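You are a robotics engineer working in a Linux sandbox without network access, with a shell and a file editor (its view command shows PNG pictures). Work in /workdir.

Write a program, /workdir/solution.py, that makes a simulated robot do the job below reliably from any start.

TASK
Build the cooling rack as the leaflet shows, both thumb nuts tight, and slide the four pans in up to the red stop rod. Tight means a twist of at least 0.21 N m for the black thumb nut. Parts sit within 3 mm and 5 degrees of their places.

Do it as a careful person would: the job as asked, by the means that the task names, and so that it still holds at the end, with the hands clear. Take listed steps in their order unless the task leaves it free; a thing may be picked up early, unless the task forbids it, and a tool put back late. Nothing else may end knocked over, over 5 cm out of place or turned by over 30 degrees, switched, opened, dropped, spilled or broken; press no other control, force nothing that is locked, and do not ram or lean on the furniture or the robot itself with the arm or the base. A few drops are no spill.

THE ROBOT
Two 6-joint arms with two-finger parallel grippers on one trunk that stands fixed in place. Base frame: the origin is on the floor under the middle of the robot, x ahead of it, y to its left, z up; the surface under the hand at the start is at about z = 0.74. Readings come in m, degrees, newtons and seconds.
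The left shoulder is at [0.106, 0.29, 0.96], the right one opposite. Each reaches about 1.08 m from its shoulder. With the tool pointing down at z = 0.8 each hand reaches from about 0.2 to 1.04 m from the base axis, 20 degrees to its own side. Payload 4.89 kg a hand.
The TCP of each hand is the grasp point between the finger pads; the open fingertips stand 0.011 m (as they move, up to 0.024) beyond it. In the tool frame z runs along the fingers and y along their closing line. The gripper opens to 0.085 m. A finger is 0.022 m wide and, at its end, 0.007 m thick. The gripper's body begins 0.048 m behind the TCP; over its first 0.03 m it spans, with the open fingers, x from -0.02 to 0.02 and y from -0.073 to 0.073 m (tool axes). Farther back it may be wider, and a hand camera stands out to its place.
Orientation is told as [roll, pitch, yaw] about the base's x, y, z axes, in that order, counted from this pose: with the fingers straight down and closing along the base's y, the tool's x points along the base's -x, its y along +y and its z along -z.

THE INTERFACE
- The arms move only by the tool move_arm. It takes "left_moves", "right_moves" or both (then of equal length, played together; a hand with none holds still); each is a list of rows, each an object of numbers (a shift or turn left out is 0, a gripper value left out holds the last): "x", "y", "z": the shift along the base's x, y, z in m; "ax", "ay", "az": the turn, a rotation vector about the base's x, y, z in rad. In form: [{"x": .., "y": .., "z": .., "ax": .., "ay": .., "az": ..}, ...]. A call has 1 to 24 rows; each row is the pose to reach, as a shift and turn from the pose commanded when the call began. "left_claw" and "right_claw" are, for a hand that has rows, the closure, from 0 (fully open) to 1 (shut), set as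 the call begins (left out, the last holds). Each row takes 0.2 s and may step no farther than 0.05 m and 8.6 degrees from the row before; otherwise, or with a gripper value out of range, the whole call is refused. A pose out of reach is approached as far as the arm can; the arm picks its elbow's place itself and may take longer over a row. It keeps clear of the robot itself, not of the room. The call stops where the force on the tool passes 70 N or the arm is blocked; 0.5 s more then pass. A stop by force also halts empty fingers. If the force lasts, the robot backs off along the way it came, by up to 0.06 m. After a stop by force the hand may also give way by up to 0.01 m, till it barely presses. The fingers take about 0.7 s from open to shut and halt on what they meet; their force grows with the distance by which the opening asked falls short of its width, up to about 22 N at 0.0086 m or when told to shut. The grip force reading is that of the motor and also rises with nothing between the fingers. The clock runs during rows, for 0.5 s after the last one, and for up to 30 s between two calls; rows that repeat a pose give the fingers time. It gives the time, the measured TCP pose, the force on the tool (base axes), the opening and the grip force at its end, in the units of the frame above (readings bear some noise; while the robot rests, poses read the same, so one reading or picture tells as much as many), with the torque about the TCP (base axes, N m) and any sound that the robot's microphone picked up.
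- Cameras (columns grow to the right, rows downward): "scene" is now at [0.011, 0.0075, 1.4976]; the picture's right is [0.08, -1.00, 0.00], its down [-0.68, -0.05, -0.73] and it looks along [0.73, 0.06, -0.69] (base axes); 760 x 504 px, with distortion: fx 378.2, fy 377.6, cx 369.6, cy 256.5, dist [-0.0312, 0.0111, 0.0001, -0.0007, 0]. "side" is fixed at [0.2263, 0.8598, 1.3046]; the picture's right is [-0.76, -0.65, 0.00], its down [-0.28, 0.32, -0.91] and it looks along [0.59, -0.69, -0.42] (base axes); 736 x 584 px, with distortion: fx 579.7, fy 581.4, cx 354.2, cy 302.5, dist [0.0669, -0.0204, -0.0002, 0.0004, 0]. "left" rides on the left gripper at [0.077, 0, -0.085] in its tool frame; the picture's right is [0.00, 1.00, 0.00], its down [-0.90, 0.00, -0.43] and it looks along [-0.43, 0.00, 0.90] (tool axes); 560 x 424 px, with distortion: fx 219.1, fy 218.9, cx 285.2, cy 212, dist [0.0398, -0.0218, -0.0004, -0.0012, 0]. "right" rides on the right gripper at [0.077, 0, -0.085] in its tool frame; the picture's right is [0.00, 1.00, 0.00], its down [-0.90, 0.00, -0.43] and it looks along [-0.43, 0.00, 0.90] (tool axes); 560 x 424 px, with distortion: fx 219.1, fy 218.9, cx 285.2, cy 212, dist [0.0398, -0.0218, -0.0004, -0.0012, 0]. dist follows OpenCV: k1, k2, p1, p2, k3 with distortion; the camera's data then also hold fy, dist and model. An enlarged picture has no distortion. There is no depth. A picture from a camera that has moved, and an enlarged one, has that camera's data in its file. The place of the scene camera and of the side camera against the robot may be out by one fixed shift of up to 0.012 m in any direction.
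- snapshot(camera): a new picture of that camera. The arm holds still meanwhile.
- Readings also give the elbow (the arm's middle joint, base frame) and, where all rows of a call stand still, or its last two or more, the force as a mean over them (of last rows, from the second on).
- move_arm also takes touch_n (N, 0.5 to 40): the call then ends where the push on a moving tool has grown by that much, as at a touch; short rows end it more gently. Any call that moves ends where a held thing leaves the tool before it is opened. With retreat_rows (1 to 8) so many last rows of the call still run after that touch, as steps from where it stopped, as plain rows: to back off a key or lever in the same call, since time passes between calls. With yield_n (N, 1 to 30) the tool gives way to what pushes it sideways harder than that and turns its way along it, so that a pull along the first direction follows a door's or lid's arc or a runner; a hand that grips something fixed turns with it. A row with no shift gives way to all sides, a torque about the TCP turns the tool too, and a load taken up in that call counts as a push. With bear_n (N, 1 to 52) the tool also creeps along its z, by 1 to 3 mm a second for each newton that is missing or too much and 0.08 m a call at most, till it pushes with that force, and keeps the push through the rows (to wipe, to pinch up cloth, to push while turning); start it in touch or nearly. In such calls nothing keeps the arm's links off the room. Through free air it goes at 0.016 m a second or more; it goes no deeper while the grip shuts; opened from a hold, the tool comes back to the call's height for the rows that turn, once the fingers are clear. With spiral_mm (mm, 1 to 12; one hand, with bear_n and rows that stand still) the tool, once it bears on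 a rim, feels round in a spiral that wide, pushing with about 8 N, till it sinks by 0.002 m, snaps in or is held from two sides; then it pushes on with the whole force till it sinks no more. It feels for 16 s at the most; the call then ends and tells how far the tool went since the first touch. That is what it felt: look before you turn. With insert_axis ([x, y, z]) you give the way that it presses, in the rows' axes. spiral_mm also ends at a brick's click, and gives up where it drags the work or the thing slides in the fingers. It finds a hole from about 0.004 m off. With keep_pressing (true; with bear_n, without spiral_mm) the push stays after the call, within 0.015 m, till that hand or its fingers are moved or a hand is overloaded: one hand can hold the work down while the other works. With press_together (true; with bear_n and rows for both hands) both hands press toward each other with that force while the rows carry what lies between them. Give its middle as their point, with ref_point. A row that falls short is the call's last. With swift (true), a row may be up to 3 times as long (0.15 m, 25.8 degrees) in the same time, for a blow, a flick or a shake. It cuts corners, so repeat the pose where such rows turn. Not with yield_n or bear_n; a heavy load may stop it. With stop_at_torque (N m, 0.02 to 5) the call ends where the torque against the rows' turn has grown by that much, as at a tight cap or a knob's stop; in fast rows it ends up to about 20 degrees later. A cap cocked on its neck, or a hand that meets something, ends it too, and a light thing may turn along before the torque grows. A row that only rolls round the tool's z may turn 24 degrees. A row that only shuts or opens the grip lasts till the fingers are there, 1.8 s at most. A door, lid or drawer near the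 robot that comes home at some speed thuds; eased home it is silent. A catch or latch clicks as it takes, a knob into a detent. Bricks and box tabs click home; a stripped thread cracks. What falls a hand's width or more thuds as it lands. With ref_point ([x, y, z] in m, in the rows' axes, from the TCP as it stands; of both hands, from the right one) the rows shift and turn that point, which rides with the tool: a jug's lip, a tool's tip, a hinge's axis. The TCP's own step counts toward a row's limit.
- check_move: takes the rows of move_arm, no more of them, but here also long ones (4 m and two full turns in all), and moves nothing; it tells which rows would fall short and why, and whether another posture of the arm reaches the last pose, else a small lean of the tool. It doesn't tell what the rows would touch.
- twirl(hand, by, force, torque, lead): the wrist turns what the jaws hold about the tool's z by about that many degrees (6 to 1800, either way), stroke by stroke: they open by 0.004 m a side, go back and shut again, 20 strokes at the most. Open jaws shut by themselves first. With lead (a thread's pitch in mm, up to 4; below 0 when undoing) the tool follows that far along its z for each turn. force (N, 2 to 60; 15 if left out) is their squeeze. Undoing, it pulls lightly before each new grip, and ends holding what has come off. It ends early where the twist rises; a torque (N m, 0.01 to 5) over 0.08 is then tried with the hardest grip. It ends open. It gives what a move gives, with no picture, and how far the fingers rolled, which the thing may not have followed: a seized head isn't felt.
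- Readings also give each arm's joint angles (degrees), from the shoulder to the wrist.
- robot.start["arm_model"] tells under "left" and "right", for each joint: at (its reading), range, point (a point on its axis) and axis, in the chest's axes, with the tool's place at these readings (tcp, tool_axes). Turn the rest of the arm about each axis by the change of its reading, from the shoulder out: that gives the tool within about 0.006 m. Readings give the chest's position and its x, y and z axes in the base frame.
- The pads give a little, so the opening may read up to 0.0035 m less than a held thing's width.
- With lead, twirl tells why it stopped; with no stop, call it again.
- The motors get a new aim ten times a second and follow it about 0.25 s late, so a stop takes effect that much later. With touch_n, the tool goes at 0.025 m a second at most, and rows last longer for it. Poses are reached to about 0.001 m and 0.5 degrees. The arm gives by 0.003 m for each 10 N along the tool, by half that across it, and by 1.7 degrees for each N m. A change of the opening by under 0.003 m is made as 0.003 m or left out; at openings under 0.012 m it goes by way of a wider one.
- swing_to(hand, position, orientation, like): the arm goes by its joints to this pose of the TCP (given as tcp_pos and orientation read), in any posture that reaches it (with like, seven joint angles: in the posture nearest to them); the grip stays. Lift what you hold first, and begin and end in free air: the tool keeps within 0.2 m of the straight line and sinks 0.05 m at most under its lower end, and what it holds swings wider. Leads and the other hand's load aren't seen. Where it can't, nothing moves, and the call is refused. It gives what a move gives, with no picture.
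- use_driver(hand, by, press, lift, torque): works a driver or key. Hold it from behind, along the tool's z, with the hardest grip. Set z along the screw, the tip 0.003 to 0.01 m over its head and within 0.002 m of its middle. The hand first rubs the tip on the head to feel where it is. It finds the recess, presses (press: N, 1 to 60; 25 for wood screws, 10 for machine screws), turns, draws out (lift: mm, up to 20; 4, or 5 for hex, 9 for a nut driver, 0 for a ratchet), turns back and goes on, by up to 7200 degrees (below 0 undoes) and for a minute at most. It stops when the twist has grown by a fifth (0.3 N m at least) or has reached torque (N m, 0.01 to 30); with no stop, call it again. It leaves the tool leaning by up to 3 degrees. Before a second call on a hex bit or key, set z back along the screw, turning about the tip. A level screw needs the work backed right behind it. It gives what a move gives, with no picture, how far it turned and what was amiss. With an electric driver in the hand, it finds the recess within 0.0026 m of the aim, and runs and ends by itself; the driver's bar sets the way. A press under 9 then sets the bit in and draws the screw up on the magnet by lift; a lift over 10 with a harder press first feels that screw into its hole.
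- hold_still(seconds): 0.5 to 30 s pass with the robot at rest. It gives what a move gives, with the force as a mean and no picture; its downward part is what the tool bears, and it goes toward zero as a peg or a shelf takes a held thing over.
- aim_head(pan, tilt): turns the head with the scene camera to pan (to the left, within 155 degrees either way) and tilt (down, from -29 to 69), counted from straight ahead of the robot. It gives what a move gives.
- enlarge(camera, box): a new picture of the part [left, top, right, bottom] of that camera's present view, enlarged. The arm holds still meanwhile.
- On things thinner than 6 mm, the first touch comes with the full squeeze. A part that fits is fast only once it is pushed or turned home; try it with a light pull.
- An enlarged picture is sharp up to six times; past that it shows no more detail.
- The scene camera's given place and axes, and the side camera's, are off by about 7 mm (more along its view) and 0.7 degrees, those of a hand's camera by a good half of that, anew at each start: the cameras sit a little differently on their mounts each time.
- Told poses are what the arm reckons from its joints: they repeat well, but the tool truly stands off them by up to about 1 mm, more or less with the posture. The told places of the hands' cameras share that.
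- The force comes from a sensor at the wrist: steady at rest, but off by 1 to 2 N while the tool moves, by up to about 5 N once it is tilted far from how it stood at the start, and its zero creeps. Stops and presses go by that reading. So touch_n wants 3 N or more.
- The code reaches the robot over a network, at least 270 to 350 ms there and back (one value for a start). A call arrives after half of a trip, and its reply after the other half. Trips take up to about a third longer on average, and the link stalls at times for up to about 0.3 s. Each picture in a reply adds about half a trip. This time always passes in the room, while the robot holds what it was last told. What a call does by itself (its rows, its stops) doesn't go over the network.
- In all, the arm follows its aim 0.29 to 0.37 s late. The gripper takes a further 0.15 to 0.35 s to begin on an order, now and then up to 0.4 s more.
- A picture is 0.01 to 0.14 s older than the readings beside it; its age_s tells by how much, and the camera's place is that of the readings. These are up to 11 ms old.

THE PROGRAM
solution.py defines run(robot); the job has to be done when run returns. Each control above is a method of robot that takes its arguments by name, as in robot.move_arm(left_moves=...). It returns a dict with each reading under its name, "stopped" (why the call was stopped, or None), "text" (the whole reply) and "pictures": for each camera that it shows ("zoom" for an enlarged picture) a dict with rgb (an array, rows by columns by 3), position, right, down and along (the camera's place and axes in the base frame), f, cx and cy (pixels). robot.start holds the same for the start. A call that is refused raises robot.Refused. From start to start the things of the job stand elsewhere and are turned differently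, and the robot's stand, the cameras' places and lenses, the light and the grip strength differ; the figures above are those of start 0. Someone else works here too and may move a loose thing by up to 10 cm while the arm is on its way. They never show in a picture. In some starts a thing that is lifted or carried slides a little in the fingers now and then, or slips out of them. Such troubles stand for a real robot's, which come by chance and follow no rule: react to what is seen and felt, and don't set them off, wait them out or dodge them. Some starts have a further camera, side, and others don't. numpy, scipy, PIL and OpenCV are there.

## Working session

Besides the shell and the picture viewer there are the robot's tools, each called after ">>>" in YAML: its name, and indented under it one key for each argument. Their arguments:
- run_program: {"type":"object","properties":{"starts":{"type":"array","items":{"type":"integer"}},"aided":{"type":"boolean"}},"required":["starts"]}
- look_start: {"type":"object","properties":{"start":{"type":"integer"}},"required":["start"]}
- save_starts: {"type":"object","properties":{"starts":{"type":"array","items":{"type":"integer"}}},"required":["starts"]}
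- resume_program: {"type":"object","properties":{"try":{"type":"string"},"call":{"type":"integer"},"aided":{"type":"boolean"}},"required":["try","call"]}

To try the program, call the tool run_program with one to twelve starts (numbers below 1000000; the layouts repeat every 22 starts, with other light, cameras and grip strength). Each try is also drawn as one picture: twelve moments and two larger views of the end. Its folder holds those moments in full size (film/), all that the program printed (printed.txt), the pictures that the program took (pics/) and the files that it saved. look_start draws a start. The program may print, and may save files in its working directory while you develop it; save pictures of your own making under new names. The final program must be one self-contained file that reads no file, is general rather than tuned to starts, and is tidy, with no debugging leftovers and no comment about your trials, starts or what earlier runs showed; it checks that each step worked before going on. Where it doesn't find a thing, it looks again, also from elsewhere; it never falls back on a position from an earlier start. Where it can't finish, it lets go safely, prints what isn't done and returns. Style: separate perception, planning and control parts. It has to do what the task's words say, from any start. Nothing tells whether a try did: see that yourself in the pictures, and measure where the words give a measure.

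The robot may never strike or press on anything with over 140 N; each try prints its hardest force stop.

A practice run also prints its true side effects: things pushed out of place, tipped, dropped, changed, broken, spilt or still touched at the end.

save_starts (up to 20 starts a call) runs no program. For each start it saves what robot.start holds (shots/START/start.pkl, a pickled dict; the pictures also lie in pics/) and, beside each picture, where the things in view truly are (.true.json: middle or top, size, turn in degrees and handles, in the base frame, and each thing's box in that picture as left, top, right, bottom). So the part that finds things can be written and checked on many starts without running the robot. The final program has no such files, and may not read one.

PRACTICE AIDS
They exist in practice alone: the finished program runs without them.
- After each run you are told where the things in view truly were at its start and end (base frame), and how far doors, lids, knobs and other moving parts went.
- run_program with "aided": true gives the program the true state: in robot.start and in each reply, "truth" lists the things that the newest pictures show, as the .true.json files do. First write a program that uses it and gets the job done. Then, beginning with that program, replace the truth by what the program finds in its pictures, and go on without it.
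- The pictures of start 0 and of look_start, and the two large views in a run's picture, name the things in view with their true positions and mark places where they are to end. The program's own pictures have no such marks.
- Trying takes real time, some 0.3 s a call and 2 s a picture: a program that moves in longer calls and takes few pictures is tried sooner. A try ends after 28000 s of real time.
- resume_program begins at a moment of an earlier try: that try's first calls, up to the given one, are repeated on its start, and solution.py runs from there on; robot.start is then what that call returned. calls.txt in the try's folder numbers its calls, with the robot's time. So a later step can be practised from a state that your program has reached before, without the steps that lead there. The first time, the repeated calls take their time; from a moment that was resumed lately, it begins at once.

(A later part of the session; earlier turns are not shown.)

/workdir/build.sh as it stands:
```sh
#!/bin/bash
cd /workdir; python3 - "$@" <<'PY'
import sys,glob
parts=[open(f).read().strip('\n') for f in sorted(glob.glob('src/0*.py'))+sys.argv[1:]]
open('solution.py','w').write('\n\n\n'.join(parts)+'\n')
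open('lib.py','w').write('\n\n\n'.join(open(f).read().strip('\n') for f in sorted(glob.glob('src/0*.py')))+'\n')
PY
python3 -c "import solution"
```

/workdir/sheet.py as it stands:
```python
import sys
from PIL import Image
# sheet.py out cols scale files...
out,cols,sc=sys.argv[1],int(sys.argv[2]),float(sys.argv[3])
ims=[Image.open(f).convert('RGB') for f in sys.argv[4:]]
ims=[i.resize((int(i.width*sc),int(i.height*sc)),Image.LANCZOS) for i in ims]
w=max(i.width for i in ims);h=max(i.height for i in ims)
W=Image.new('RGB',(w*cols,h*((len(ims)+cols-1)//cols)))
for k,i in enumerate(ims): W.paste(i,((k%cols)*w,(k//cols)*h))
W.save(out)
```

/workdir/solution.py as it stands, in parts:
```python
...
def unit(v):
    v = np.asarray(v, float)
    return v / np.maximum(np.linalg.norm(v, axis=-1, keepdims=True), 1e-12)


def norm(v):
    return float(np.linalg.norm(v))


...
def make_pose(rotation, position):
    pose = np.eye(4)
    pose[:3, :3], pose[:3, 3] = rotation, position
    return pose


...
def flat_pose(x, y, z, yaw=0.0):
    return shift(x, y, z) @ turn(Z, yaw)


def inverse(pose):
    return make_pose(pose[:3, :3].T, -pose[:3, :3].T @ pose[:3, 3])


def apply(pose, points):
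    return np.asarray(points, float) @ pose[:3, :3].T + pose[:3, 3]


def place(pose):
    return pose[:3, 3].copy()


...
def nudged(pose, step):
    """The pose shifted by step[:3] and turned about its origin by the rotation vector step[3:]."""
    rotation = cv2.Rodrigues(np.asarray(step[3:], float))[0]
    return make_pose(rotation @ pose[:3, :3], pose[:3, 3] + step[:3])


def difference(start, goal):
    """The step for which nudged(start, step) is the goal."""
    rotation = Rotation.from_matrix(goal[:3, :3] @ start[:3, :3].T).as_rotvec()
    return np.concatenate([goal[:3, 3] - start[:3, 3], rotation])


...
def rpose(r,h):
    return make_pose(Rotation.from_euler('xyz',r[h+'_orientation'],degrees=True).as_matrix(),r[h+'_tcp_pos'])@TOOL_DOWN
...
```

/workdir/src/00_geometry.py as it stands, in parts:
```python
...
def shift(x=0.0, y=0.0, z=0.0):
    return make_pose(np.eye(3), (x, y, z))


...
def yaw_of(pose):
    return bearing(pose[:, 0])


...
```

```bash
cd /workdir; ls runs/004_start0; head -3 runs/004_start0/printed.txt | cut -c1-200; ls runs/004_start0/pics | grep png | tr '\n' ' '; ls; df -h . | tail -1
python3 - <<'EOF'
import pickle,glob
from solution import *
f=glob.glob('runs/004_start0/**/log.pkl',recursive=True)+glob.glob('log.pkl'); print(f)
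L=pickle.load(open(f[0],'rb'))
np.set_printoptions(suppress=True,precision=4,linewidth=200)
for i,e in enumerate(L):
    p=e['pic']
    if e['cam']=='scene': continue
    T=make_pose(np.array([p['right'],p['down'],p['along']]).T,p['position'])
    M=inverse(rpose(e['read'],e['cam']))@T
    print(i,e['tag'],e['cam'],M[:3,3],M[:3,2],M[:3,0],p['f'],p['cx'],p['cy'],e.get('box'),p['rgb'].shape)
EOF
```

```text
calls.txt
film
film.png
log.pkl
pics
printed.txt
solution.py
/workdir/runs/004_start0
 err [-0.5  0.   0. ] [0.3 0.  0. ] right t 3.6 [0.3995, -0.65, 1.08] [0.3, 0.0, 0.0] F [-0.2, 0.5, 0.4] M [-0.06, -0.02, 0.01] w 0.0851 0.0 q [-53, -14, 0, 111, 97, 90, -53] None []
 err [-0.6 -0.6  0.4] [-0.1 -0.2 -0. ] left t 6.1 [0.3994, 0.6494, 1.0804] [-0.1, -0.2, 0.0] F [0.4, -0.2, 0.4] M [0.03, 0.05, 0.01] w 0.0851 0.0 q [-53, -14, 0, 111, 97, 90, -53] None []
000_left.png 000_right.png 000_scene.png 000_side.png 004_zoom.png 007_zoom.png 009_zoom.png 012_zoom.png 014_zoom.png 017_zoom.png 019_zoom.png 020_left.png 025_zoom.png 026_zoom.png 027_zoom.png 029_zoom.png 030_zoom.png 031_zoom.png 034_zoom.png 035_zoom.png 036_zoom.png 038_zoom.png 042_zoom.png 045_zoom.png 047_zoom.png 052_zoom.png 054_zoom.png 057_zoom.png 059_zoom.png 062_zoom.png 064_zoom.png 065_right.png 070_zoom.png 071_zoom.png 073_zoom.png 074_zoom.png 077_zoom.png 078_zoom.png NOTES.md
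build.sh
exp
lib.py
pics
runs
sheet.py
shots
solution.py
src
start0
/dev/vda        252G  1.6G   80G   2% /
['runs/004_start0/log.pkl']
1 base left [ 0.0766  0.     -0.0843] [-0.4298  0.0001  0.903 ] [-0.001   1.     -0.0007] 477.3 281.8 364.9 [154, 42, 414, 237] (420, 560, 3)
2 base left [ 0.0772 -0.0002 -0.0843] [-0.4315  0.0006  0.9022] [-0.0015  1.     -0.0013] 477.1 279.7 371.3 [155, 39, 415, 234] (420, 560, 3)
3 base left [ 0.077   0.     -0.0843] [-0.4318 -0.0014  0.902 ] [-0.0024  0.9999  0.0005] 475.9 281.8 367.7 [154, 40, 414, 236] (420, 560, 3)
4 base left [ 0.0766 -0.0002 -0.0841] [-0.4297  0.0014  0.903 ] [-0.0005  1.0001 -0.0018] 477.1 279.7 367.1 [155, 41, 415, 236] (420, 560, 3)
5 base left [ 0.0769 -0.0004 -0.0841] [-0.4299 -0.0016  0.9028] [-0.0013  1.      0.0012] 476.2 284.0 369.9 [153, 39, 413, 235] (420, 560, 3)
6 base left [ 0.0765 -0.0001 -0.084 ] [-0.4292 -0.0007  0.9032] [0.0003 0.9999 0.0009] 477.1 277.7 369.2 [156, 40, 416, 235] (420, 560, 3)
7 base left [ 0.0765 -0.0001 -0.084 ] [-0.4291 -0.0004  0.9032] [0.0005 0.9999 0.0006] 219.1 285.2 212.0 None (424, 560, 3)
8 frame left [ 0.077  -0.0002 -0.0846] [-0.4318 -0.0015  0.902 ] [-0.0019  1.      0.0007] 552.4 277.4 376.2 [174, 61, 398, 229] (420, 560, 3)
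9 frame left [ 0.077  -0.0002 -0.0846] [-0.4317 -0.0018  0.902 ] [-0.0019  1.      0.0011] 1071.6 271.0 331.7 [230, 144, 344, 230] (420, 560, 3)
10 frame left [ 0.0769 -0.0002 -0.0846] [-0.4317 -0.0018  0.902 ] [-0.0019  0.9999  0.0011] 1131.9 283.2 756.6 [230, 64, 339, 146] (420, 560, 3)
11 frame left [ 0.0769 -0.0012 -0.0846] [-0.4294  0.0013  0.9032] [-0.001  1.    -0.002] 524.8 279.9 385.5 [167, 49, 403, 226] (420, 560, 3)
12 frame left [ 0.077  -0.0012 -0.0845] [-0.4292  0.0014  0.9032] [-0.0009  1.     -0.002 ] 1024.7 280.5 349.5 [225, 137, 345, 227] (420, 560, 3)
13 frame left [ 0.077  -0.0012 -0.0845] [-0.4293  0.0015  0.9032] [-0.0009  1.     -0.002 ] 1064.9 280.6 774.2 [227, 51, 343, 138] (420, 560, 3)
14 frame left [ 0.077  -0.0001 -0.0844] [-0.4289 -0.0014  0.9034] [-0.0011  1.      0.001 ] 570.1 281.2 399.7 [176, 57, 393, 219] (420, 560, 3)
15 frame left [ 0.0769 -0.0001 -0.0843] [-0.4287 -0.0013  0.9034] [-0.0008  1.      0.001 ] 1128.0 283.2 376.4 [230, 139, 339, 220] (420, 560, 3)
16 frame left [ 0.0769 -0.0001 -0.0843] [-0.4288 -0.0013  0.9034] [-0.0009  1.      0.0009] 1143.7 285.8 805.8 [230, 56, 338, 137] (420, 560, 3)
17 frame left [ 0.0768 -0.0002 -0.0836] [-0.43    0.0004  0.9028] [-0.0005  1.     -0.0007] 674.7 281.6 434.9 [193, 69, 376, 207] (420, 560, 3)
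18 pan left [ 0.0766 -0.0002 -0.0843] [-0.4292  0.0014  0.9032] [-0.0003  1.     -0.0016] 614.7 278.6 416.1 [185, 62, 386, 213] (420, 560, 3)
19 pan left [ 0.0766 -0.0003 -0.0842] [-0.4298 -0.0007  0.903 ] [-0.0018  1.     -0.0001] 611.9 279.9 412.5 [184, 63, 386, 214] (420, 560, 3)
20 pan left [ 0.0771 -0.0007 -0.0845] [-0.431  -0.0007  0.9023] [-0.0016  1.      0.0001] 729.8 281.9 453.6 [200, 75, 369, 201] (420, 560, 3)
21 base right [ 0.0768  0.0002 -0.0845] [-0.4309  0.0009  0.9024] [-0.0019  1.     -0.0019] 478.2 278.7 367.5 [156, 41, 415, 236] (420, 560, 3)
22 base right [ 0.0773  0.     -0.0849] [-0.4284  0.0005  0.9036] [-0.0001  1.     -0.0005] 475.4 282.9 371.8 [153, 38, 414, 234] (420, 560, 3)
23 base right [ 0.0775 -0.0004 -0.0846] [-0.4305 -0.0015  0.9026] [-0.0001  1.      0.0017] 478.2 280.9 367.5 [155, 41, 414, 236] (420, 560, 3)
24 base right [ 0.0775  0.0003 -0.0846] [-0.4297 -0.0009  0.903 ] [-0.0035  1.     -0.0006] 475.4 280.7 368.7 [154, 40, 415, 235] (420, 560, 3)
25 base right [ 0.0765  0.0004 -0.0849] [-0.4297 -0.0004  0.903 ] [-0.0023  1.     -0.0007] 477.1 279.7 367.1 [155, 41, 415, 236] (420, 560, 3)
26 base right [ 0.0766  0.0003 -0.0844] [-0.431  -0.0024  0.9023] [-0.0026  1.      0.0013] 477.1 277.7 369.2 [156, 40, 416, 235] (420, 560, 3)
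27 base right [ 0.0765  0.0005 -0.0843] [-0.4308 -0.0024  0.9024] [-0.0028  1.      0.0013] 219.1 285.2 212.0 None (424, 560, 3)
28 bar right [ 0.0764  0.0004 -0.0847] [-0.4322 -0.0008  0.9018] [-0.0017  1.      0.    ] 520.4 279.8 381.7 [166, 49, 404, 228] (420, 560, 3)
29 nut right [ 0.0764  0.0006 -0.0848] [-0.4323 -0.0014  0.9017] [-0.0024  1.      0.0005] 1476.9 240.5 1210.2 [249, 30, 333, 93] (420, 560, 3)
30 bar right [ 0.0768  0.0001 -0.0842] [-0.4317  0.0003  0.902 ] [-0.0009  0.9999 -0.0007] 518.4 278.7 383.2 [166, 48, 405, 227] (420, 560, 3)
31 nut right [ 0.0767  0.0001 -0.0842] [-0.4315  0.0003  0.9022] [-0.0009  0.9999 -0.0007] 1252.8 492.6 887.5 [198, 55, 297, 129] (420, 560, 3)
32 bar right [ 0.077   0.0002 -0.0845] [-0.4296  0.0017  0.903 ] [-0.0009  1.     -0.0024] 518.4 280.9 383.2 [165, 48, 404, 227] (420, 560, 3)
33 nut right [ 0.077   0.0001 -0.0845] [-0.4295  0.002   0.903 ] [-0.0006  1.     -0.0026] 1625.0 769.2 779.6 [181, 106, 256, 163] (420, 560, 3)
```

```bash
cd /workdir; P=runs/004_start0/pics; python3 sheet.py pics/a.png 3 1 $P/{007,012,026,027,030,031,035,036,038,042,047,073}_zoom.png
```

```text
(no output)
```

View /workdir/pics/a.png

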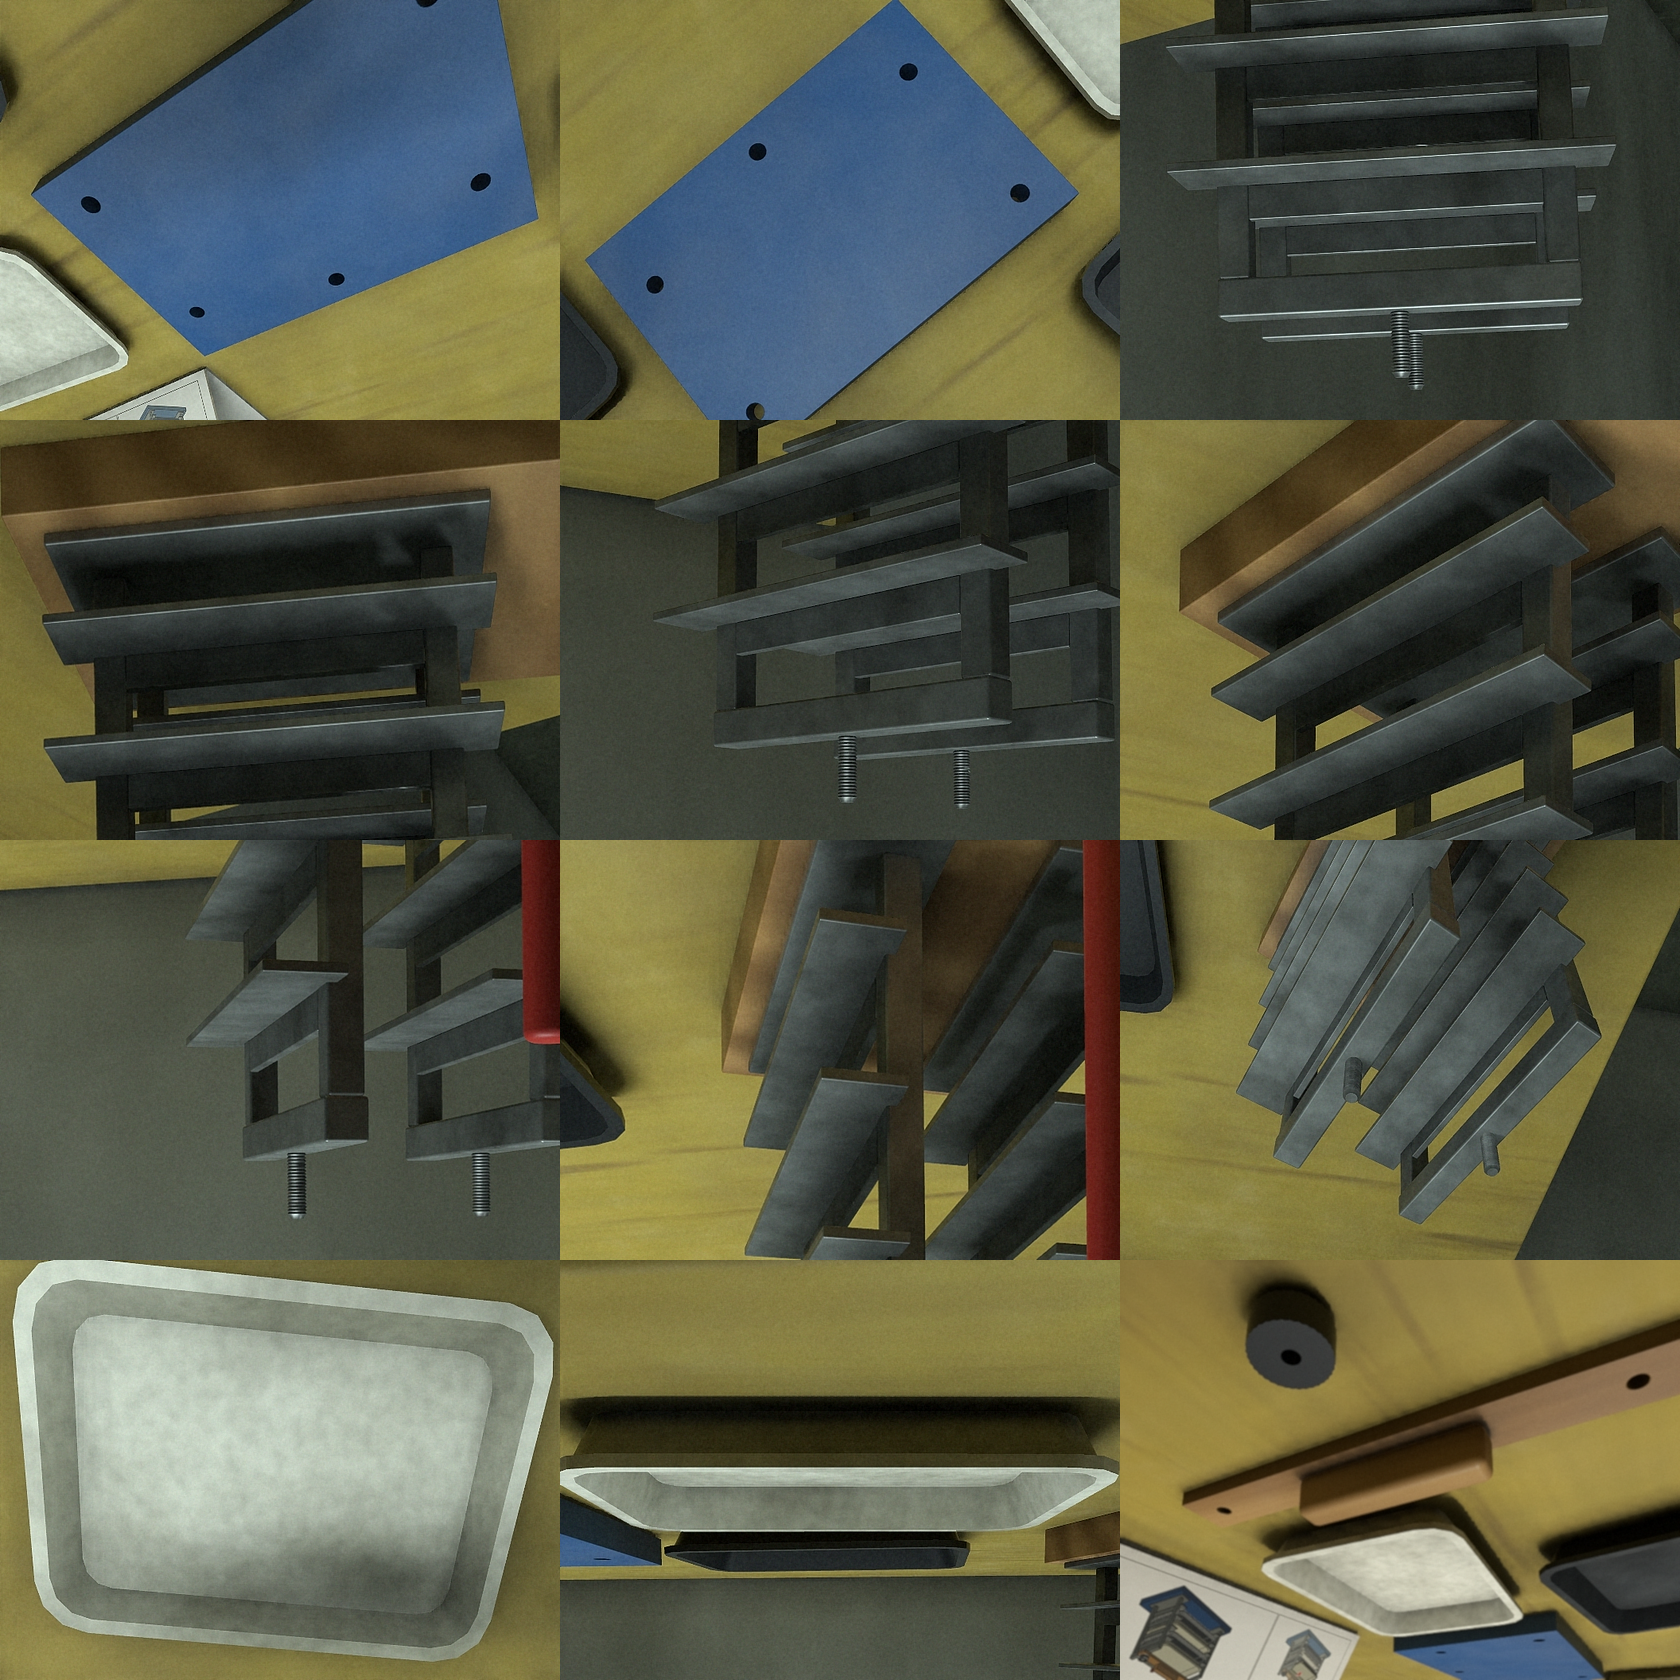

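```bash
cd /workdir; cat > src/01_shapes.py <<'EOF'
# ======================================================================================
# Models: the outlines of the kit's parts
# ======================================================================================

class Shape:
    """Edges to look for in a picture, and blocks that hide what lies behind them."""

    def __init__(self, spacing=0.004):
        self.spacing = spacing
        self.points, self.tangents = np.zeros((0, 3)), np.zeros((0, 3))
        self.blocks, self.posts = [], []

    def _add(self, points, tangents):
        self.points = np.vstack([self.points, points])
        self.tangents = np.vstack([self.tangents, np.broadcast_to(tangents, points.shape)])
        return self

    def _spread(self, length):
        count = max(1, round(length / self.spacing))
        return (np.arange(count)[:, None] + 0.5) / count

    def line(self, a, b):
        a, b = np.array(a, float), np.array(b, float)
        return self._add(a + self._spread(norm(b - a)) * (b - a), unit(b - a))

    def loop(self, corners, z):
        for a, b in zip(corners, np.roll(corners, 1, axis=0)):
            self.line((*a, z), (*b, z))
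        return self

    def circle(self, x, y, z, radius, count=20):
        angles = np.arange(count) * 2 * math.pi / count
        spokes = np.column_stack([np.cos(angles), np.sin(angles), np.zeros(count)])
        return self._add((x, y, z) + radius * spokes, np.cross(Z, spokes))

    def block(self, xs, ys, zs):
        self.blocks.append(np.sort([xs, ys, zs], axis=1).T)
        return self

    def box(self, xs, ys, zs, lower_edges=True):
        corners = [(xs[0], ys[0]), (xs[1], ys[0]), (xs[1], ys[1]), (xs[0], ys[1])]
        self.loop(corners, zs[1])
        if lower_edges:
            self.loop(corners, zs[0])
        for corner in corners:
            self.line((*corner, zs[0]), (*corner, zs[1]))
        return self.block(xs, ys, zs)

    def post(self, x, y, zs, radius):
        """An upright cylinder, of which the two flanks show."""
        self.posts.append(((x, y, zs[0]) + self._spread(zs[1] - zs[0]) * (zs[1] - zs[0]) * Z, radius))
        core = 0.7 * radius
        return self.block((x - core, x + core), (y - core, y + core), zs)

    def edges(self, eye):
        """Points and directions of all edges, as seen from an eye in the shape's own axes."""
        points, tangents = [self.points], [self.tangents]
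        for axis, radius in self.posts:
            aside = radius * unit(np.cross(Z, eye - axis[0]))
            points += [axis + aside, axis - aside]
            tangents.append(np.tile(Z, (2 * len(axis), 1)))
        return np.vstack(points), np.vstack(tangents)

    def hides(self, pose, eye, points):
        """Which of the points this shape, standing at the pose, hides from the eye."""
        back = inverse(pose)
        eye, points = apply(back, eye), apply(back, points)
        rays = eye - points
        rays = 1 / np.where(np.abs(rays) < 1e-9, 1e-9, rays)
        hidden = np.zeros(len(points), bool)
        for low, high in self.blocks:
            a, b = (low + 1e-4 - points) * rays, (high - 1e-4 - points) * rays
            enter, leave = np.minimum(a, b).max(axis=1), np.maximum(a, b).min(axis=1)
            hidden |= (enter < leave) & (leave > 0) & (enter < 1)
        return hidden
EOF
cat > src/03_fitting.py <<'EOF'
# ======================================================================================
# Perception, part 1: fitting a model's edges to pictures
# ======================================================================================

def camera_pose(picture):
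    axes = np.column_stack([picture["right"], picture["down"], picture["along"]])
    return make_pose(Rotation.from_matrix(axes).as_matrix(), picture["position"])


class View:
    """A picture without distortion, with the told pose of its camera and the mounts' corrections."""

    def __init__(self, camera, picture, mounts, screens=()):
        self.camera, self.mounts, self.screens = camera, mounts, list(screens)
        self.told = camera_pose(picture)
        self.focal = np.array([picture["f"], picture.get("fy", picture["f"])], float)
        self.centre = np.array([picture["cx"], picture["cy"]], float)
        self.rgb = np.ascontiguousarray(picture["rgb"])
        if picture.get("dist") is not None:
            matrix = np.array([[self.focal[0], 0, self.centre[0]], [0, self.focal[1], self.centre[1]], [0, 0, 1]])
            self.rgb = cv2.undistort(self.rgb, matrix, np.asarray(picture["dist"], float))
        self.size = np.array(self.rgb.shape[1::-1])

    @property
    def pose(self):
        return self.told @ self.mounts[self.camera]

    def project(self, points):
        local = apply(inverse(self.pose), points)
        return self.centre + self.focal * local[..., :2] / np.maximum(local[..., 2:], 1e-4)

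    def shows(self, pixels, border=3):
        return np.all((pixels >= border) & (pixels <= self.size - 1 - border), axis=-1)

    def colours(self, pixels):
        """The colours at a two-dimensional array of pixel places."""
        return cv2.remap(self.rgb.astype(np.float32), pixels.astype(np.float32), None, cv2.INTER_LINEAR,
                         borderMode=cv2.BORDER_REPLICATE)

    def on_level(self, pixels, z):
        """Where the rays through the pixels meet the height z."""
        flat = (np.asarray(pixels, float) - self.centre) / self.focal
        rays = np.concatenate([flat, np.ones_like(flat[..., :1])], axis=-1) @ self.pose[:3, :3].T
        return place(self.pose) + rays * (z - self.pose[2, 3]) / rays[..., 2:]


def lever(pivot, origin):
    """Turns a small step about the pivot into the same motion, told as a step about the origin."""
    matrix = np.eye(6)
    matrix[:3, 3:] = np.cross(np.eye(3), np.asarray(origin) - pivot).T
    return matrix


def freedom(pose, shifts, turns, about=None):
    """Columns of likely steps of a pose: shifts and turns along the axes of `about` (or its own)."""
    about = pose if about is None else about
    axes = np.kron(np.eye(2), about[:3, :3])
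    return lever(place(about), place(pose)) @ axes @ np.diag([*shifts, *np.radians(turns)])


class EdgeScan:
    """How strongly a view changes across each visible edge of a shape, up to `reach` to either side."""

    def __init__(self, view, shape, pose, reach, screens=()):
        eye = place(view.pose)
        points, tangents = shape.edges(apply(inverse(pose), eye))
        points, tangents = apply(pose, points), tangents @ pose[:3, :3].T
        seen = view.shows(view.project(points))
        seen &= np.abs(np.sum(unit(points - eye) * tangents, axis=1)) < 0.97
        for screen, screen_pose in [(shape, pose), *screens, *view.screens]:
            seen[seen] = ~screen.hides(screen_pose, eye, points[seen])
        self.view, self.points, self.count = view, points[seen], int(seen.sum())
        if self.count:
            self._scan(tangents[seen], place(pose), reach)

    def _scan(self, tangents, origin, reach):
        view, points = self.view, self.points
        self.pixels = view.project(points)
        along = unit(view.project(points + 1e-4 * tangents) - self.pixels)
        self.across = along[:, ::-1] * (1, -1)
        pull = np.column_stack([np.sum((view.project(points + 1e-5 * axis) - self.pixels) * self.across, axis=1)
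                                for axis in (X, Y, Z)]) / 1e-5
        self.slopes = np.hstack([pull, np.cross(points - origin, pull)])
        self.scale = float(np.median(np.linalg.norm(pull, axis=1)))
        self.half = int(np.clip(reach * self.scale, 4, 150)) + 2
        offsets = np.arange(-self.half, self.half + 1)
        line = self.pixels[:, None] + offsets[None, :, None] * self.across[:, None]
        stride = float(np.clip(0.0006 * self.scale, 0.7, 1.5))
        profile = np.mean([view.colours(line + k * stride * along[:, None]) for k in range(-2, 3)], axis=0)
        change = np.linalg.norm(ndimage.gaussian_filter1d(profile, 1.0, axis=1, order=1, mode="nearest"), axis=2)
        self.change = change
        self.strength = change ** 2 / (change ** 2 + (1.5 + 0.02 * profile.mean(axis=2)) ** 2)

    def support(self, steps, blur):
        """For each trial step of the pose, the mean edge strength found under the shape's edges."""
        width = max(0.7, blur * self.scale)
        table = ndimage.maximum_filter1d(self.strength, 2 * int(width / 2) + 1, axis=1)
        table = ndimage.gaussian_filter1d(table, width, axis=1, mode="nearest")
        table[:, [0, -1]] = table.mean()
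        rows = np.arange(0, self.count, 1 + self.count // 400)
        columns = np.clip(np.rint(steps @ self.slopes[rows].T).astype(int) + self.half, 0, 2 * self.half)
        return table[rows, columns].mean(axis=1)

    def nearest(self, window):
        """For each edge, the offset in pixels of the picture's edge next to it, and that edge's strength."""
        change, rows = self.change, np.arange(self.count)
        peaks = (change[:, 1:-1] >= change[:, :-2]) & (change[:, 1:-1] > change[:, 2:])
        closeness = np.exp(-0.5 * (np.arange(1 - self.half, self.half) / max(1.5, window * self.scale)) ** 2)
        best = np.argmax(peaks * closeness * self.strength[:, 1:-1] * change[:, 1:-1] ** 0.3, axis=1)
        before, peak, after = (change[rows, best + k] for k in range(3))
        fraction = np.clip(0.5 * (after - before) / np.maximum(2 * peak - before - after, 1e-6), -0.5, 0.5)
        return best + 1 + fraction - self.half, self.strength[rows, best + 1] * peaks[rows, best]

    def equations(self, window):
        """Normal equations for the step that lays the shape's edges on the picture's."""
        offsets, strength = self.nearest(window)
        weights = strength ** 2 / (1 + (offsets / max(0.8, 0.5 * window * self.scale)) ** 2) ** 2
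        weights *= min(1.0, 150 / self.count)
        return (self.slopes.T * weights) @ self.slopes, (self.slopes.T * weights) @ offsets

    def matched(self):
        """How many of the edges have an edge of the picture right on them."""
        offsets, strength = self.nearest(0.0006)
        return int(np.sum((np.abs(offsets) < max(1.0, 0.0006 * self.scale)) & (strength > 0.4)))


class Fit:
    """A measured pose, the share of the model's edges that bear it out, and how many were in view."""

    def __init__(self, pose, share=0.0, count=0):
        self.pose, self.share, self.count = pose, share, count


def scan_views(views, shape, poses, reach, screens):
    scans = [(k, EdgeScan(view, shape, pose, reach, screens)) for k, (view, pose) in enumerate(zip(views, poses))]
    return [(k, scan) for k, scan in scans if scan.count >= 8]


def search_pose(views, shape, pose, spread, screens=()):
    """The best pose within the spread, by a narrowing random search."""
    moves = spread[:3].T[:, None] + np.cross(spread[3:].T[:, None], shape.points @ pose[:3, :3].T)
    extent = float(np.sqrt(np.sum(moves ** 2, axis=(0, 2)).max()))
    scans = [scan for _, scan in scan_views(views, shape, [pose] * len(views), 2.5 * extent, screens)]
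    if not scans:
        return pose
    random = np.random.default_rng(0)
    trials, blur = random.normal(size=(1500, 6)), extent / 4
    sizes = np.sqrt(np.mean(np.sum(moves ** 2, axis=2), axis=1))
    while True:
        score = np.mean([scan.support(trials @ spread.T, blur) for scan in scans], axis=0)
        best = trials[np.argsort(0.002 * np.sum(trials ** 2, axis=1) - score)[:60]]
        if blur < 0.0004:
            return nudged(pose, spread @ best[0])
        trials = np.vstack([best, np.repeat(best, 15, axis=0)
                            + random.normal(size=(900, 6)) * np.minimum(0.5, blur / (sizes + 1e-9))])
        blur *= 0.7


def settle_pose(views, shape, pose, guess, spread, screens=(), mount_doubt=None):
    """Least-squares fit of a pose near `guess`. Each view may be slightly off by itself.

    With mount_doubt (metres, degrees) the mount of the views' camera is corrected as well.
    """
    camera, mounts = views[0].camera, views[0].mounts
    first_mount = mounts[camera]
    doubt = np.repeat([mount_doubt[0], math.radians(mount_doubt[1])], 3) if mount_doubt else np.zeros(6)
    slack = [freedom(guess, [VIEW_SLACK[0]] * 3, [VIEW_SLACK[1]] * 3, view.pose) for view in views]
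    state = np.zeros((2 + len(views), 6))
    state[0] = np.linalg.lstsq(spread, difference(guess, pose), rcond=None)[0]
    scans = []
    for window in (0.002, 0.0015, 0.001, 0.001, 0.0007, 0.0005, 0.0005):
        poses = [nudged(pose, slack[k] @ state[2 + k]) for k in range(len(views))]
        scans = scan_views(views, shape, poses, 2 * window, screens)
        matrix, vector = np.eye(state.size), -state.ravel()
        for k, scan in scans:
            chain = np.zeros((6, len(state), 6))
            chain[:, 0], chain[:, 2 + k] = spread, slack[k]
            chain[:, 1] = -freedom(pose, doubt[:3], np.degrees(doubt[3:]), scan.view.pose)
            chain = chain.reshape(6, -1)
            stiffness, pull = scan.equations(window)
            matrix, vector = matrix + chain.T @ stiffness @ chain, vector + chain.T @ pull
        state += np.linalg.solve(matrix, vector).reshape(state.shape)
        pose = nudged(guess, spread @ state[0])
        mounts[camera] = first_mount @ nudged(np.eye(4), doubt * state[1])
    count = sum(scan.count for _, scan in scans)
    return Fit(pose, sum(scan.matched() for _, scan in scans) / max(count, 1), count)


def fit_pose(views, shape, guess, spread, screens=()):
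    """Where a shape stands, given a guess and the spread of the guess's error."""
    pose = search_pose(views, shape, guess, spread, screens)
    pose = search_pose(views, shape, pose, spread / 4, screens)
    return settle_pose(views, shape, pose, guess, spread, screens)


VIEW_SLACK = (0.0003, 0.05)
EOF
./build.sh exp/base.py exp/e1.py
cat > dev.py <<'EOF'
from solution import *
import pickle
np.set_printoptions(suppress=True,precision=2,linewidth=200)
def draw(view,items,sc=2,screens=()):
    im=cv2.resize(view.rgb,None,fx=sc,fy=sc,interpolation=cv2.INTER_CUBIC)
    im=(255*(im/255.)**0.7).astype(np.uint8)
    for shape,pose in items:
        s=EdgeScan(view,shape,pose,0.002,[i for i in list(items)+list(screens) if i[1] is not pose])
        if not s.count: continue
        off,st=s.nearest(0.0006)
        for p,o,t in zip(s.pixels,off,st):
            ok=abs(o)<max(1,0.0006*s.scale) and t>0.4
            cv2.circle(im,tuple(int(v) for v in np.rint(((p+0.5)*sc-0.5)*16)),20,(0,255,0) if ok else (255,0,0),-1,cv2.LINE_AA,4)
    return im
def save(name,ims,cols=2):
    h=max(i.shape[0] for i in ims);w=max(i.shape[1] for i in ims)
    W=np.zeros((h*((len(ims)+cols-1)//cols),w*cols,3),np.uint8)
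    for k,i in enumerate(ims): W[(k//cols)*h:(k//cols)*h+i.shape[0],(k%cols)*w:(k%cols)*w+i.shape[1]]=i if i.ndim==3 else i[...,None]
    cv2.imwrite(name,W[...,::-1])
def mm(d): return np.concatenate([d[:3]*1000,np.degrees(d[3:])])
EOF
cat > t1.py <<'EOF'
from dev import *
import time
L=pickle.load(open('runs/004_start0/log.pkl','rb'))
mounts={c:np.eye(4) for c in('left','right','scene')}
V=[View(e['cam'],e['pic'],mounts) for e in L]
B=Shape().box((-.082,.082),(-.125,.125),(-.02,0),False)
g=flat_pose(0.87,0.045,0.76)
for i,e in enumerate(L):
    if e['tag']!='base' or 'box' not in e: continue
    v=V[i]; t=time.time()
    f=fit_pose([v],B,g,freedom(g,[.008,.008,.005],[1,1,1.5]))
    rgb=v.rgb.astype(float); bl=rgb[...,2]-rgb[...,0]
    m=bl>0.5*np.median(bl[bl>25]); h=ndimage.binary_fill_holes(m)&~m
    lab,n=ndimage.label(h); out=[]
    for k in range(1,n+1):
        ys,xs=np.nonzero(lab==k)
        if len(ys)<30: continue
        C=inverse(f.pose)@v.pose
        r=np.column_stack([(np.column_stack([xs,ys])-v.centre)/v.focal,np.ones(len(xs))])@C[:3,:3].T
        P=C[:3,3]+r*(-C[2,3]/r[:,2:]); out.append((*(P.mean(0)[:2]*1000).round(1),round(2000*np.sqrt(2*P[:,:2].var(0).sum()),1)))
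    print(i,e['cam'],mm(difference(flat_pose(0.87,0.05,0.76),f.pose)),round(f.share,2),round(time.time()-t,2),[tuple(map(float,o)) for o in sorted(out)])
EOF
python3 t1.py
```

```text
0 scene [  4.39 -16.4    5.47  -0.52  -0.19  -0.33] 1.0 0.11 [(-59.7, -100.3, 10.6), (-59.7, 99.9, 10.4), (40.3, -100.3, 10.1), (40.4, 99.9, 10.5), (63.5, -0.2, 10.4)]
1 left [ 0.9  -3.59  4.66 -0.17  0.39  0.03] 1.0 0.05 [(-60.2, -100.0, 10.2), (39.9, 100.2, 10.3), (40.0, -100.0, 9.6), (63.0, 0.0, 10.0)]
2 left [ 3.45  3.84  4.27 -0.15  0.01  0.12] 1.0 0.04 [(-60.4, 100.0, 10.9), (39.9, -100.0, 10.0), (40.0, 100.1, 10.1), (63.0, 0.0, 10.2)]
3 left [-2.64  6.53  0.91  0.08  0.05  0.22] 1.0 0.05 [(-60.3, -99.9, 10.5), (39.9, -100.1, 10.2), (39.9, 100.1, 10.5), (63.0, 0.1, 10.3)]
4 left [ 1.72  4.72  4.   -0.16 -0.11  0.08] 1.0 0.04 [(-60.2, 100.2, 10.3), (39.9, 100.1, 10.2), (40.2, -100.2, 9.7), (63.1, 0.1, 10.0)]
5 left [ 0.8  -3.06  5.19 -0.26  0.15 -0.08] 1.0 0.05 [(-60.1, -100.1, 10.5), (-60.1, 100.1, 10.3), (40.1, -100.0, 9.9), (40.2, 100.1, 10.0), (63.0, -0.0, 10.1)]
6 left [-5.64 -1.5   2.48  0.16  0.4  -0.02] 0.99 0.04 [(-60.3, 100.2, 10.9), (-60.1, -100.1, 9.8), (40.1, -100.2, 9.5), (63.0, 0.1, 10.1)]
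21 right [-2.76 -7.33  6.69  0.1   0.07 -0.28] 0.99 0.04 [(-60.1, 100.2, 9.3), (40.0, -99.9, 9.2), (40.0, 100.2, 8.7), (63.2, 0.1, 8.9)]
22 right [-9.56 -2.41  5.19  0.03  0.48 -0.25] 0.99 0.04 [(-60.5, -99.8, 10.7), (39.9, -99.9, 8.7), (39.9, 100.1, 9.5), (63.1, 0.1, 9.2)]
23 right [-6.74  3.65  7.73  0.31  0.46 -0.1 ] 1.0 0.04 [(-60.6, -99.6, 10.8), (-60.2, 100.1, 9.4), (39.9, -99.9, 9.3), (39.9, 100.2, 9.5), (63.0, 0.1, 9.5)]
24 right [-11.25  -3.26   1.13   0.1    0.5   -0.25] 0.99 0.04 [(-60.1, -100.0, 10.0), (40.1, -99.9, 8.4), (40.1, 99.7, 8.9), (63.2, -0.1, 8.8)]
25 right [-8.51 -5.34  4.42  0.04  0.08 -0.32] 1.0 0.05 [(-59.9, -100.1, 10.0), (-59.9, 100.0, 9.8), (40.4, 100.0, 9.2), (40.5, -100.1, 8.3), (63.4, -0.0, 8.6)]
26 right [ 1.54 -4.99  7.66  0.49 -0.23 -0.21] 0.95 0.04 [(-60.1, -100.1, 11.0), (-59.8, 100.5, 7.6), (40.2, 99.7, 7.9), (63.3, -0.3, 9.1)]
```

```bash
cd /workdir; cat > t1.py <<'EOF'
from dev import *
import solution
L=pickle.load(open('runs/004_start0/log.pkl','rb'))
mounts={c:np.eye(4) for c in('left','right','scene')}
V=[View(e['cam'],e['pic'],mounts) for e in L]
B=Shape().box((-.082,.082),(-.125,.125),(-.02,0),False)
for x,y in [(-.06,.1),(-.06,-.1),(.04,.1),(.04,-.1),(.063,0)]: B.circle(x,y,0,.005)
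g=flat_pose(0.87,0.05,0.76)
a=math.radians(25.49)
M=make_pose(np.array([[0,1,0],[-math.cos(a),0,-math.sin(a)],[-math.sin(a),0,math.cos(a)]]).T,(0.077,0,-0.0845))
solution.VIEW_SLACK=(0.00001,0.001)
for h,idx in(('left',range(1,7)),('right',range(21,27))):
    rel=[inverse(V[i].pose)@fit_pose([V[i]],B,g,freedom(g,[.008,.008,.005],[1,1,1.5])).pose for i in idx]
    for name,T in (('told',[V[i].told for i in idx]),('tcp',[rpose(L[i]['read'],h)@M for i in idx])):
        def res(x): return np.array([mm(difference(nudged(g,[*x[6:9],0,0,x[9]]),t@nudged(np.eye(4),x[:6])@r)) for t,r in zip(T,rel)])
        s=least_squares(lambda x:(res(x)*[1,1,1,4,4,4]).ravel(),np.zeros(10))
        print(h,name,mm(s.x[:6]),s.x[6:9]*1000,np.degrees(s.x[9]));print(res(s.x))
solution.VIEW_SLACK=(0.0003,0.05)
for h,idx in(('left',range(1,7)),('right',range(21,27))):
    pass
EOF
python3 t1.py
```

```text
left told [ 2.27 -6.1   1.57 -0.04  0.1   0.27] [ 0.24  0.33 -0.8 ] -0.06334878178779722
[[ 0.08  0.12 -0.06  0.06  0.22 -0.01]
 [-0.1   0.14  0.1   0.07  0.12  0.03]
 [-0.09  0.05  0.19  0.05  0.15  0.  ]
 [ 0.05 -0.16 -0.13  0.12 -0.02  0.07]
 [ 0.15 -0.17 -0.05  0.04  0.1  -0.01]
 [-0.09  0.02 -0.05  0.04  0.17 -0.08]]
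left tcp [ 2.11 -5.56  1.16 -0.04  0.09  0.32] [-0.05  0.58  0.07] -0.050609672371835814
[[ 0.04 -0.27 -0.18  0.02  0.2  -0.03]
 [ 0.2   0.02  0.01 -0.03  0.1   0.01]
 [-0.12 -0.15  0.   -0.07  0.13  0.04]
 [ 0.03 -0.06  0.01  0.1  -0.12  0.08]
 [-0.1   0.25  0.06  0.07  0.07  0.05]
 [-0.06  0.22  0.1  -0.02  0.09 -0.15]]
right told [ 3.79 -1.86  9.05  0.05  0.5  -0.31] [-0.82  0.39 -0.55] 0.21169904053627914
[[ 0.01  0.02  0.04  0.1   0.21  0.09]
 [-0.04 -0.06  0.11  0.01  0.15 -0.01]
 [ 0.18  0.05  0.02 -0.11  0.11 -0.04]
 [-0.22 -0.18  0.13 -0.05  0.02 -0.11]
 [-0.01 -0.08  0.03 -0.08  0.12  0.03]
 [ 0.07  0.23 -0.33  0.06 -0.04  0.03]]
right tcp [ 3.86 -1.91  9.18  0.05  0.4  -0.14] [-0.57 -0.34 -0.99] 0.10101426928833386
[[-0.07 -0.13  0.13  0.01  0.21  0.08]
 [ 0.12 -0.15  0.03 -0.03  0.17 -0.12]
 [ 0.24  0.    0.11 -0.08  0.1  -0.13]
 [-0.27 -0.13  0.08 -0.1   0.04 -0.02]
 [-0.1  -0.03 -0.07 -0.07  0.08  0.07]
 [ 0.07  0.43 -0.28  0.01  0.02  0.12]]
```

```bash
cd /workdir; cat > t2.py <<'EOF'
from dev import *
L=pickle.load(open('runs/004_start0/log.pkl','rb'))
mounts={c:np.eye(4) for c in('left','right','scene')}
V=[View(e['cam'],e['pic'],mounts) for e in L]
mounts['left']=nudged(np.eye(4),np.r_[np.array([2.27,-6.1,1.57])/1000,np.radians([-.04,.1,.27])])
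mounts['right']=nudged(np.eye(4),np.r_[np.array([3.79,-1.86,9.05])/1000,np.radians([.05,.5,-.31])])
def tri(obs):
    s=least_squares(lambda p:np.concatenate([V[i].project(p)-(u,v) for i,u,v in obs]),np.array([0.85,0.45,0.85]))
    return s.x,np.abs(s.fun).max()
if __name__=='__main__':
  top,_=tri([(9,281.5,377),(12,288,382),(15,297,378),(17,232,258)]); print(top,_)
  top2,_=tri([(9,297,389),(12,401.5,387),(15,481,376),(17,374,332)]); print(top2,_)
  F=flat_pose(top[0],top[1],top[2]-0.205,-23)
  for n,o in dict(top2=[(9,297,389),(12,401.5,387),(15,481,376),(17,374,332)],studfoot=[(9,280,312),(12,287.5,318),(15,296,314)],
   barfar=[(9,100,320),(12,155,325),(15,244,317),(17,154,318)],barnear=[(9,461,301),(12,432,299),(15,327,299),(17,313,82)],
   barnearlow=[(9,459,262),(12,430,256),(15,326,254)],barnearback=[(12,450,304),(15,368,300),(17,338,95)],
   l4far=[(9,48,177),(12,94,197),(15,187,205),(17,116,252)],l4near=[(9,496,146),(12,422,125),(15,264,131)],l4nearlow=[(9,495,136),(12,422,115),(15,264,121)],
   l4nearback=[(9,490,166),(12,467,144),(15,348,134)],
   l3near=[(9,488,16),(13,422,238),(16,261,238)],l3far=[(9,47,47),(13,90,385),(12,95,90)],
   l2near=[(10,504,291),(13,422,238),(16,261,238)],l1near=[(10,496,161),(13,423,87),(16,261,78)],l1far=[(10,43,204),(13,92,271),(16,184,303)],
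   footfar=[(10,45,127),(13,98,197)],footnear=[(10,490,80),(13,420,2)]).items():
    p,e=tri(o); print(n,apply(inverse(F),p)*1000,round(e,1))
EOF
python3 t2.py
```

```text
[0.89 0.49 0.97] 1.2974358551378486
[0.91 0.55 0.97] 1.929738386340432
top2 [ -0.08  59.97 204.96] 1.9
studfoot [ -0.19  -0.4  185.43] 1.0
barfar [ 54.54  -5.44 184.74] 4.1
barnear [-54.46  -4.63 184.77] 3.2
barnearlow [-54.68  -5.38 173.2 ] 2.7
barnearback [-55.02   4.88 184.71] 2.3
l4far [ 64.32 -23.95 143.86] 5.7
l4near [-65.1  -23.69 144.13] 1.4
l4nearlow [-65.02 -23.64 141.51] 0.4
l4nearback [-65.35  -2.61 144.28] 1.6
l3near [-68.81 -22.51  78.21] 91.9
l3far [ 63.53 -23.36  93.14] 79.8
l2near [-64.88 -23.95  68.15] 3.1
l1near [-65.13 -23.54  29.57] 1.3
l1far [ 64.36 -23.8   28.82] 4.2
footfar [ 64.16 -21.7    3.22] 4.7
footnear [-64.48 -23.82   6.49] 3.0
```

```bash
cd /workdir; cat > t3.py <<'EOF'
from t2 import *
def frame(p):
    p={k:v/1000 for k,v in p.items()}
    s=Shape().box((-p['bl'],p['bl']),(-p['bw'],p['bw']),(p['b0'],p['b1'])).post(0,0,(p['b1'],.204),p['sr'])
    s.box((-p['fl'],p['fl']),(p['f0'],p['f1']),(0,p['ft']))
    for x in(-.05,.05): s.box((x-p['px'],x+p['px']),(-p['py'],p['py']),(p['ft'],p['b0']),False)
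    for k in range(4):
        z=p['l0']+k*p['dl']
        s.box((-p['ll'],p['ll']),(p['lw'],p['w1']),(z-p['lt'],z)).box((-p['wl'],p['wl']),(p['w0'],p['w1']),(z,z+p['wh']),False)
    return s
def tune(make,p,views,poses,spread):
    for win in (.002,.002,.0015,.001,.001,.0007,.0007):
        s=make(p); A=np.eye(len(p))*0.5; b=np.zeros(len(p)); 
        for n,P in enumerate(poses):
            scr=[(s,Q) for Q in poses if Q is not P]
            f=fit_pose(views,s,P,freedom(P,*spread),scr); P=poses[n]=f.pose
            for v in views:
                Pv=fit_pose([v],s,P,freedom(P,[.0002]*3,[.03]*3),scr).pose
                sc=EdgeScan(v,s,Pv,2*win,scr)
                if sc.count<8: continue
                eye=apply(inverse(Pv),place(v.pose)); e0=s.edges(eye)[0]
                idx=np.argmin(((apply(Pv,e0)[None]-sc.points[:,None])**2).sum(2),1)
                J=[]
                for k in p:
                    q=dict(p); q[k]+=1e-4; e1=make(q).edges(eye)[0]; sg=1
                    if len(e1)!=len(e0): q[k]-=2e-4; e1=make(q).edges(eye)[0]; sg=-1
                    J.append(sg*np.sum(((e1-e0)[idx]@Pv[:3,:3].T)*sc.slopes[:,:3],1)/1e-4 if len(e1)==len(e0) else np.zeros(len(idx)))
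                J=np.array(J).T; o,st=sc.nearest(win); w=st**2/(1+(o/max(.8,.5*win*sc.scale))**2)**2
                A+=(J.T*w)@J; b+=(J.T*w)@o
        for k,d in zip(p,np.linalg.solve(A,b)): p[k]+=d
    print({k:round(float(v),1) for k,v in p.items()},[(place(P)*1000,round(yaw_of(P),1)) for P in poses],f.share)
    return make(p)
def rr(a,b,r,n=3):
    return np.array([(sx*(a-r)+r*math.cos(t),sy*(b-r)+r*math.sin(t)) for k,(sx,sy) in enumerate([(1,1),(-1,1),(-1,-1),(1,-1)]) for t in (k+np.arange(n+1)/n)*math.pi/2])
def pan(p):
    p={k:v/1000 for k,v in p.items()}
    s=Shape().loop(rr(p['a'],p['b'],p['r']),.02).loop(rr(p['a1'],p['b1'],p['r1']),.02).loop(rr(p['a2'],p['b2'],p['r2']),p['z2'])
    for sg in(-1,1): s.block((sg*.0605,sg*.0645),(-.08,.08),(.0,.0195)).block((-.055,.055),(sg*.0875,sg*.0915),(.0,.0195))
    return s
def bar(p):
    p={k:v/1000 for k,v in p.items()}
    s=Shape().box((-p['w'],p['w']),(-p['l'],p['l']),(0,p['t'])).box((-p['hw'],p['hw']),(-p['hl'],p['hl']),(p['t'],p['ht']))
    for y in(-.1,.1): s.circle(0,y,p['t'],p['r'])
    return s
def nut(p):
    p={k:v/1000 for k,v in p.items()}
    return Shape(.002).circle(0,0,.014,p['R'],40).circle(0,0,.014,p['r']).post(0,0,(0,.014),p['R'])
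if __name__=='__main__':
    top,_=tri([(9,281.5,377),(12,288,382),(15,297,378),(17,232,258)])
    F=flat_pose(top[0],top[1],0.762,-23); Ps=[F,F@shift(0,.06,0)]
    s=tune(frame,dict(bl=55.1,bw=5.1,b0=173,b1=185.1,sr=3,fl=65.1,f0=-22,f1=12.1,ft=4,px=4.7,py=4.7,l0=30,dl=38,ll=65.1,lw=-24,w1=-2.7,lt=3,wl=50.1,w0=-4.5,wh=14.1),V[8:18],Ps,([.001]*3,[.1,.1,.5]))
    ims=[draw(V[i],[(s,P) for P in Ps],1.5) for i in(12,13,15,17)]
    Ps=[flat_pose(.74,.315,.74,-5)]
    s=tune(pan,dict(a=65,b=92,r=16,a1=60,b1=87,r1=11,a2=55,b2=82,r2=7,z2=2),V[18:21],Ps,([.001,.001,.0003],[.1,.1,.5]))
    ims.append(draw(V[19],[(s,Ps[0])],1.5))
    v=V[20]; 
    for x,z in [(-65,20),(-65,17),(-62,17),(-57,0),(-55,0)]: print(x,z,v.project(apply(Ps[0],[x/1000,0,z/1000])))
    print(v.rgb[130:215,270:290].mean((1,2)).round())
    Ps=[flat_pose(.796,-.344,.74,88)]
    s=tune(bar,dict(w=14,l=116,t=8,hw=8,hl=45.1,ht=28,r=4),V[28:33:2],Ps,([.001,.001,.0003],[.1,.1,.5]))
    ims.append(draw(V[30],[(s,Ps[0])],1.5))
    Ps=[flat_pose(.791,-.414,.74,88)]
    s=tune(nut,dict(R=14,r=3),V[29:34:2],Ps,([.001,.001,.0003],[.1,.1,.5]))
    save('pics/a.png',ims)
EOF
time python3 t3.py
```

```text
{'bl': 54.8, 'bw': 5.7, 'b0': 173.6, 'b1': 185.0, 'sr': 2.7, 'fl': 65.0, 'f0': -22.0, 'f1': 11.6, 'ft': 3.9, 'px': 4.8, 'py': 4.8, 'l0': 30.3, 'dl': 38.0, 'll': 65.2, 'lw': -24.3, 'w1': -2.4, 'lt': 2.5, 'wl': 50.6, 'w0': -5.2, 'wh': 13.0} [(array([889.01, 491.62, 761.11]), -23.1), (array([912.62, 546.92, 761.02]), -23.2)] 0.7503399510470492
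{'a': 65.2, 'b': 92.1, 'r': 20.0, 'a1': 59.0, 'b1': 86.0, 'r1': 9.5, 'a2': 53.5, 'b2': 81.0, 'r2': 5.0, 'z2': 1.3} [(array([740.27, 315.74, 739.75]), -5.4)] 0.7628032345013477
-65 20 [277.   207.24]
-65 17 [276.97 197.  ]
-62 17 [276.92 199.45]
-57 0 [276.66 146.94]
-55 0 [276.64 148.97]
[ 97.  97.  93.  90.  93.  82.  48.  22.  23.  19.  18.  15.  11.   9.   9.   7.   7.   6.   5.   4.   2.  10.  12.  11.  11.  10.  10.  12.  13.  14.  15.  17.  20.  21.  21.  24.  24.  24.  26.
  26.  27.  28.  27.  29.  28.  30.  29.  31.  32.  29.  28.  30.  31.  31.  30.  31.  29.  30.  29.  29.  29.  32.  25.  42.  50.  47.  47.  47.  47.  47.  45.  44.  46.  48.  47.  44.  33. 129.
 198. 168. 175. 175. 178. 180. 185.]
{'w': 13.8, 'l': 116.1, 't': 7.7, 'hw': 7.5, 'hl': 44.7, 'ht': 26.9, 'r': 3.6} [(array([ 794.67, -343.31,  739.72]), 88.3)] 0.8869123252858958
{'R': 14.0, 'r': 3.2} [(array([ 789.82, -413.54,  740.36]), 88.6)] 0.9903846153846154
real	0m29.087s
user	0m50.366s
sys	0m0.225s
```

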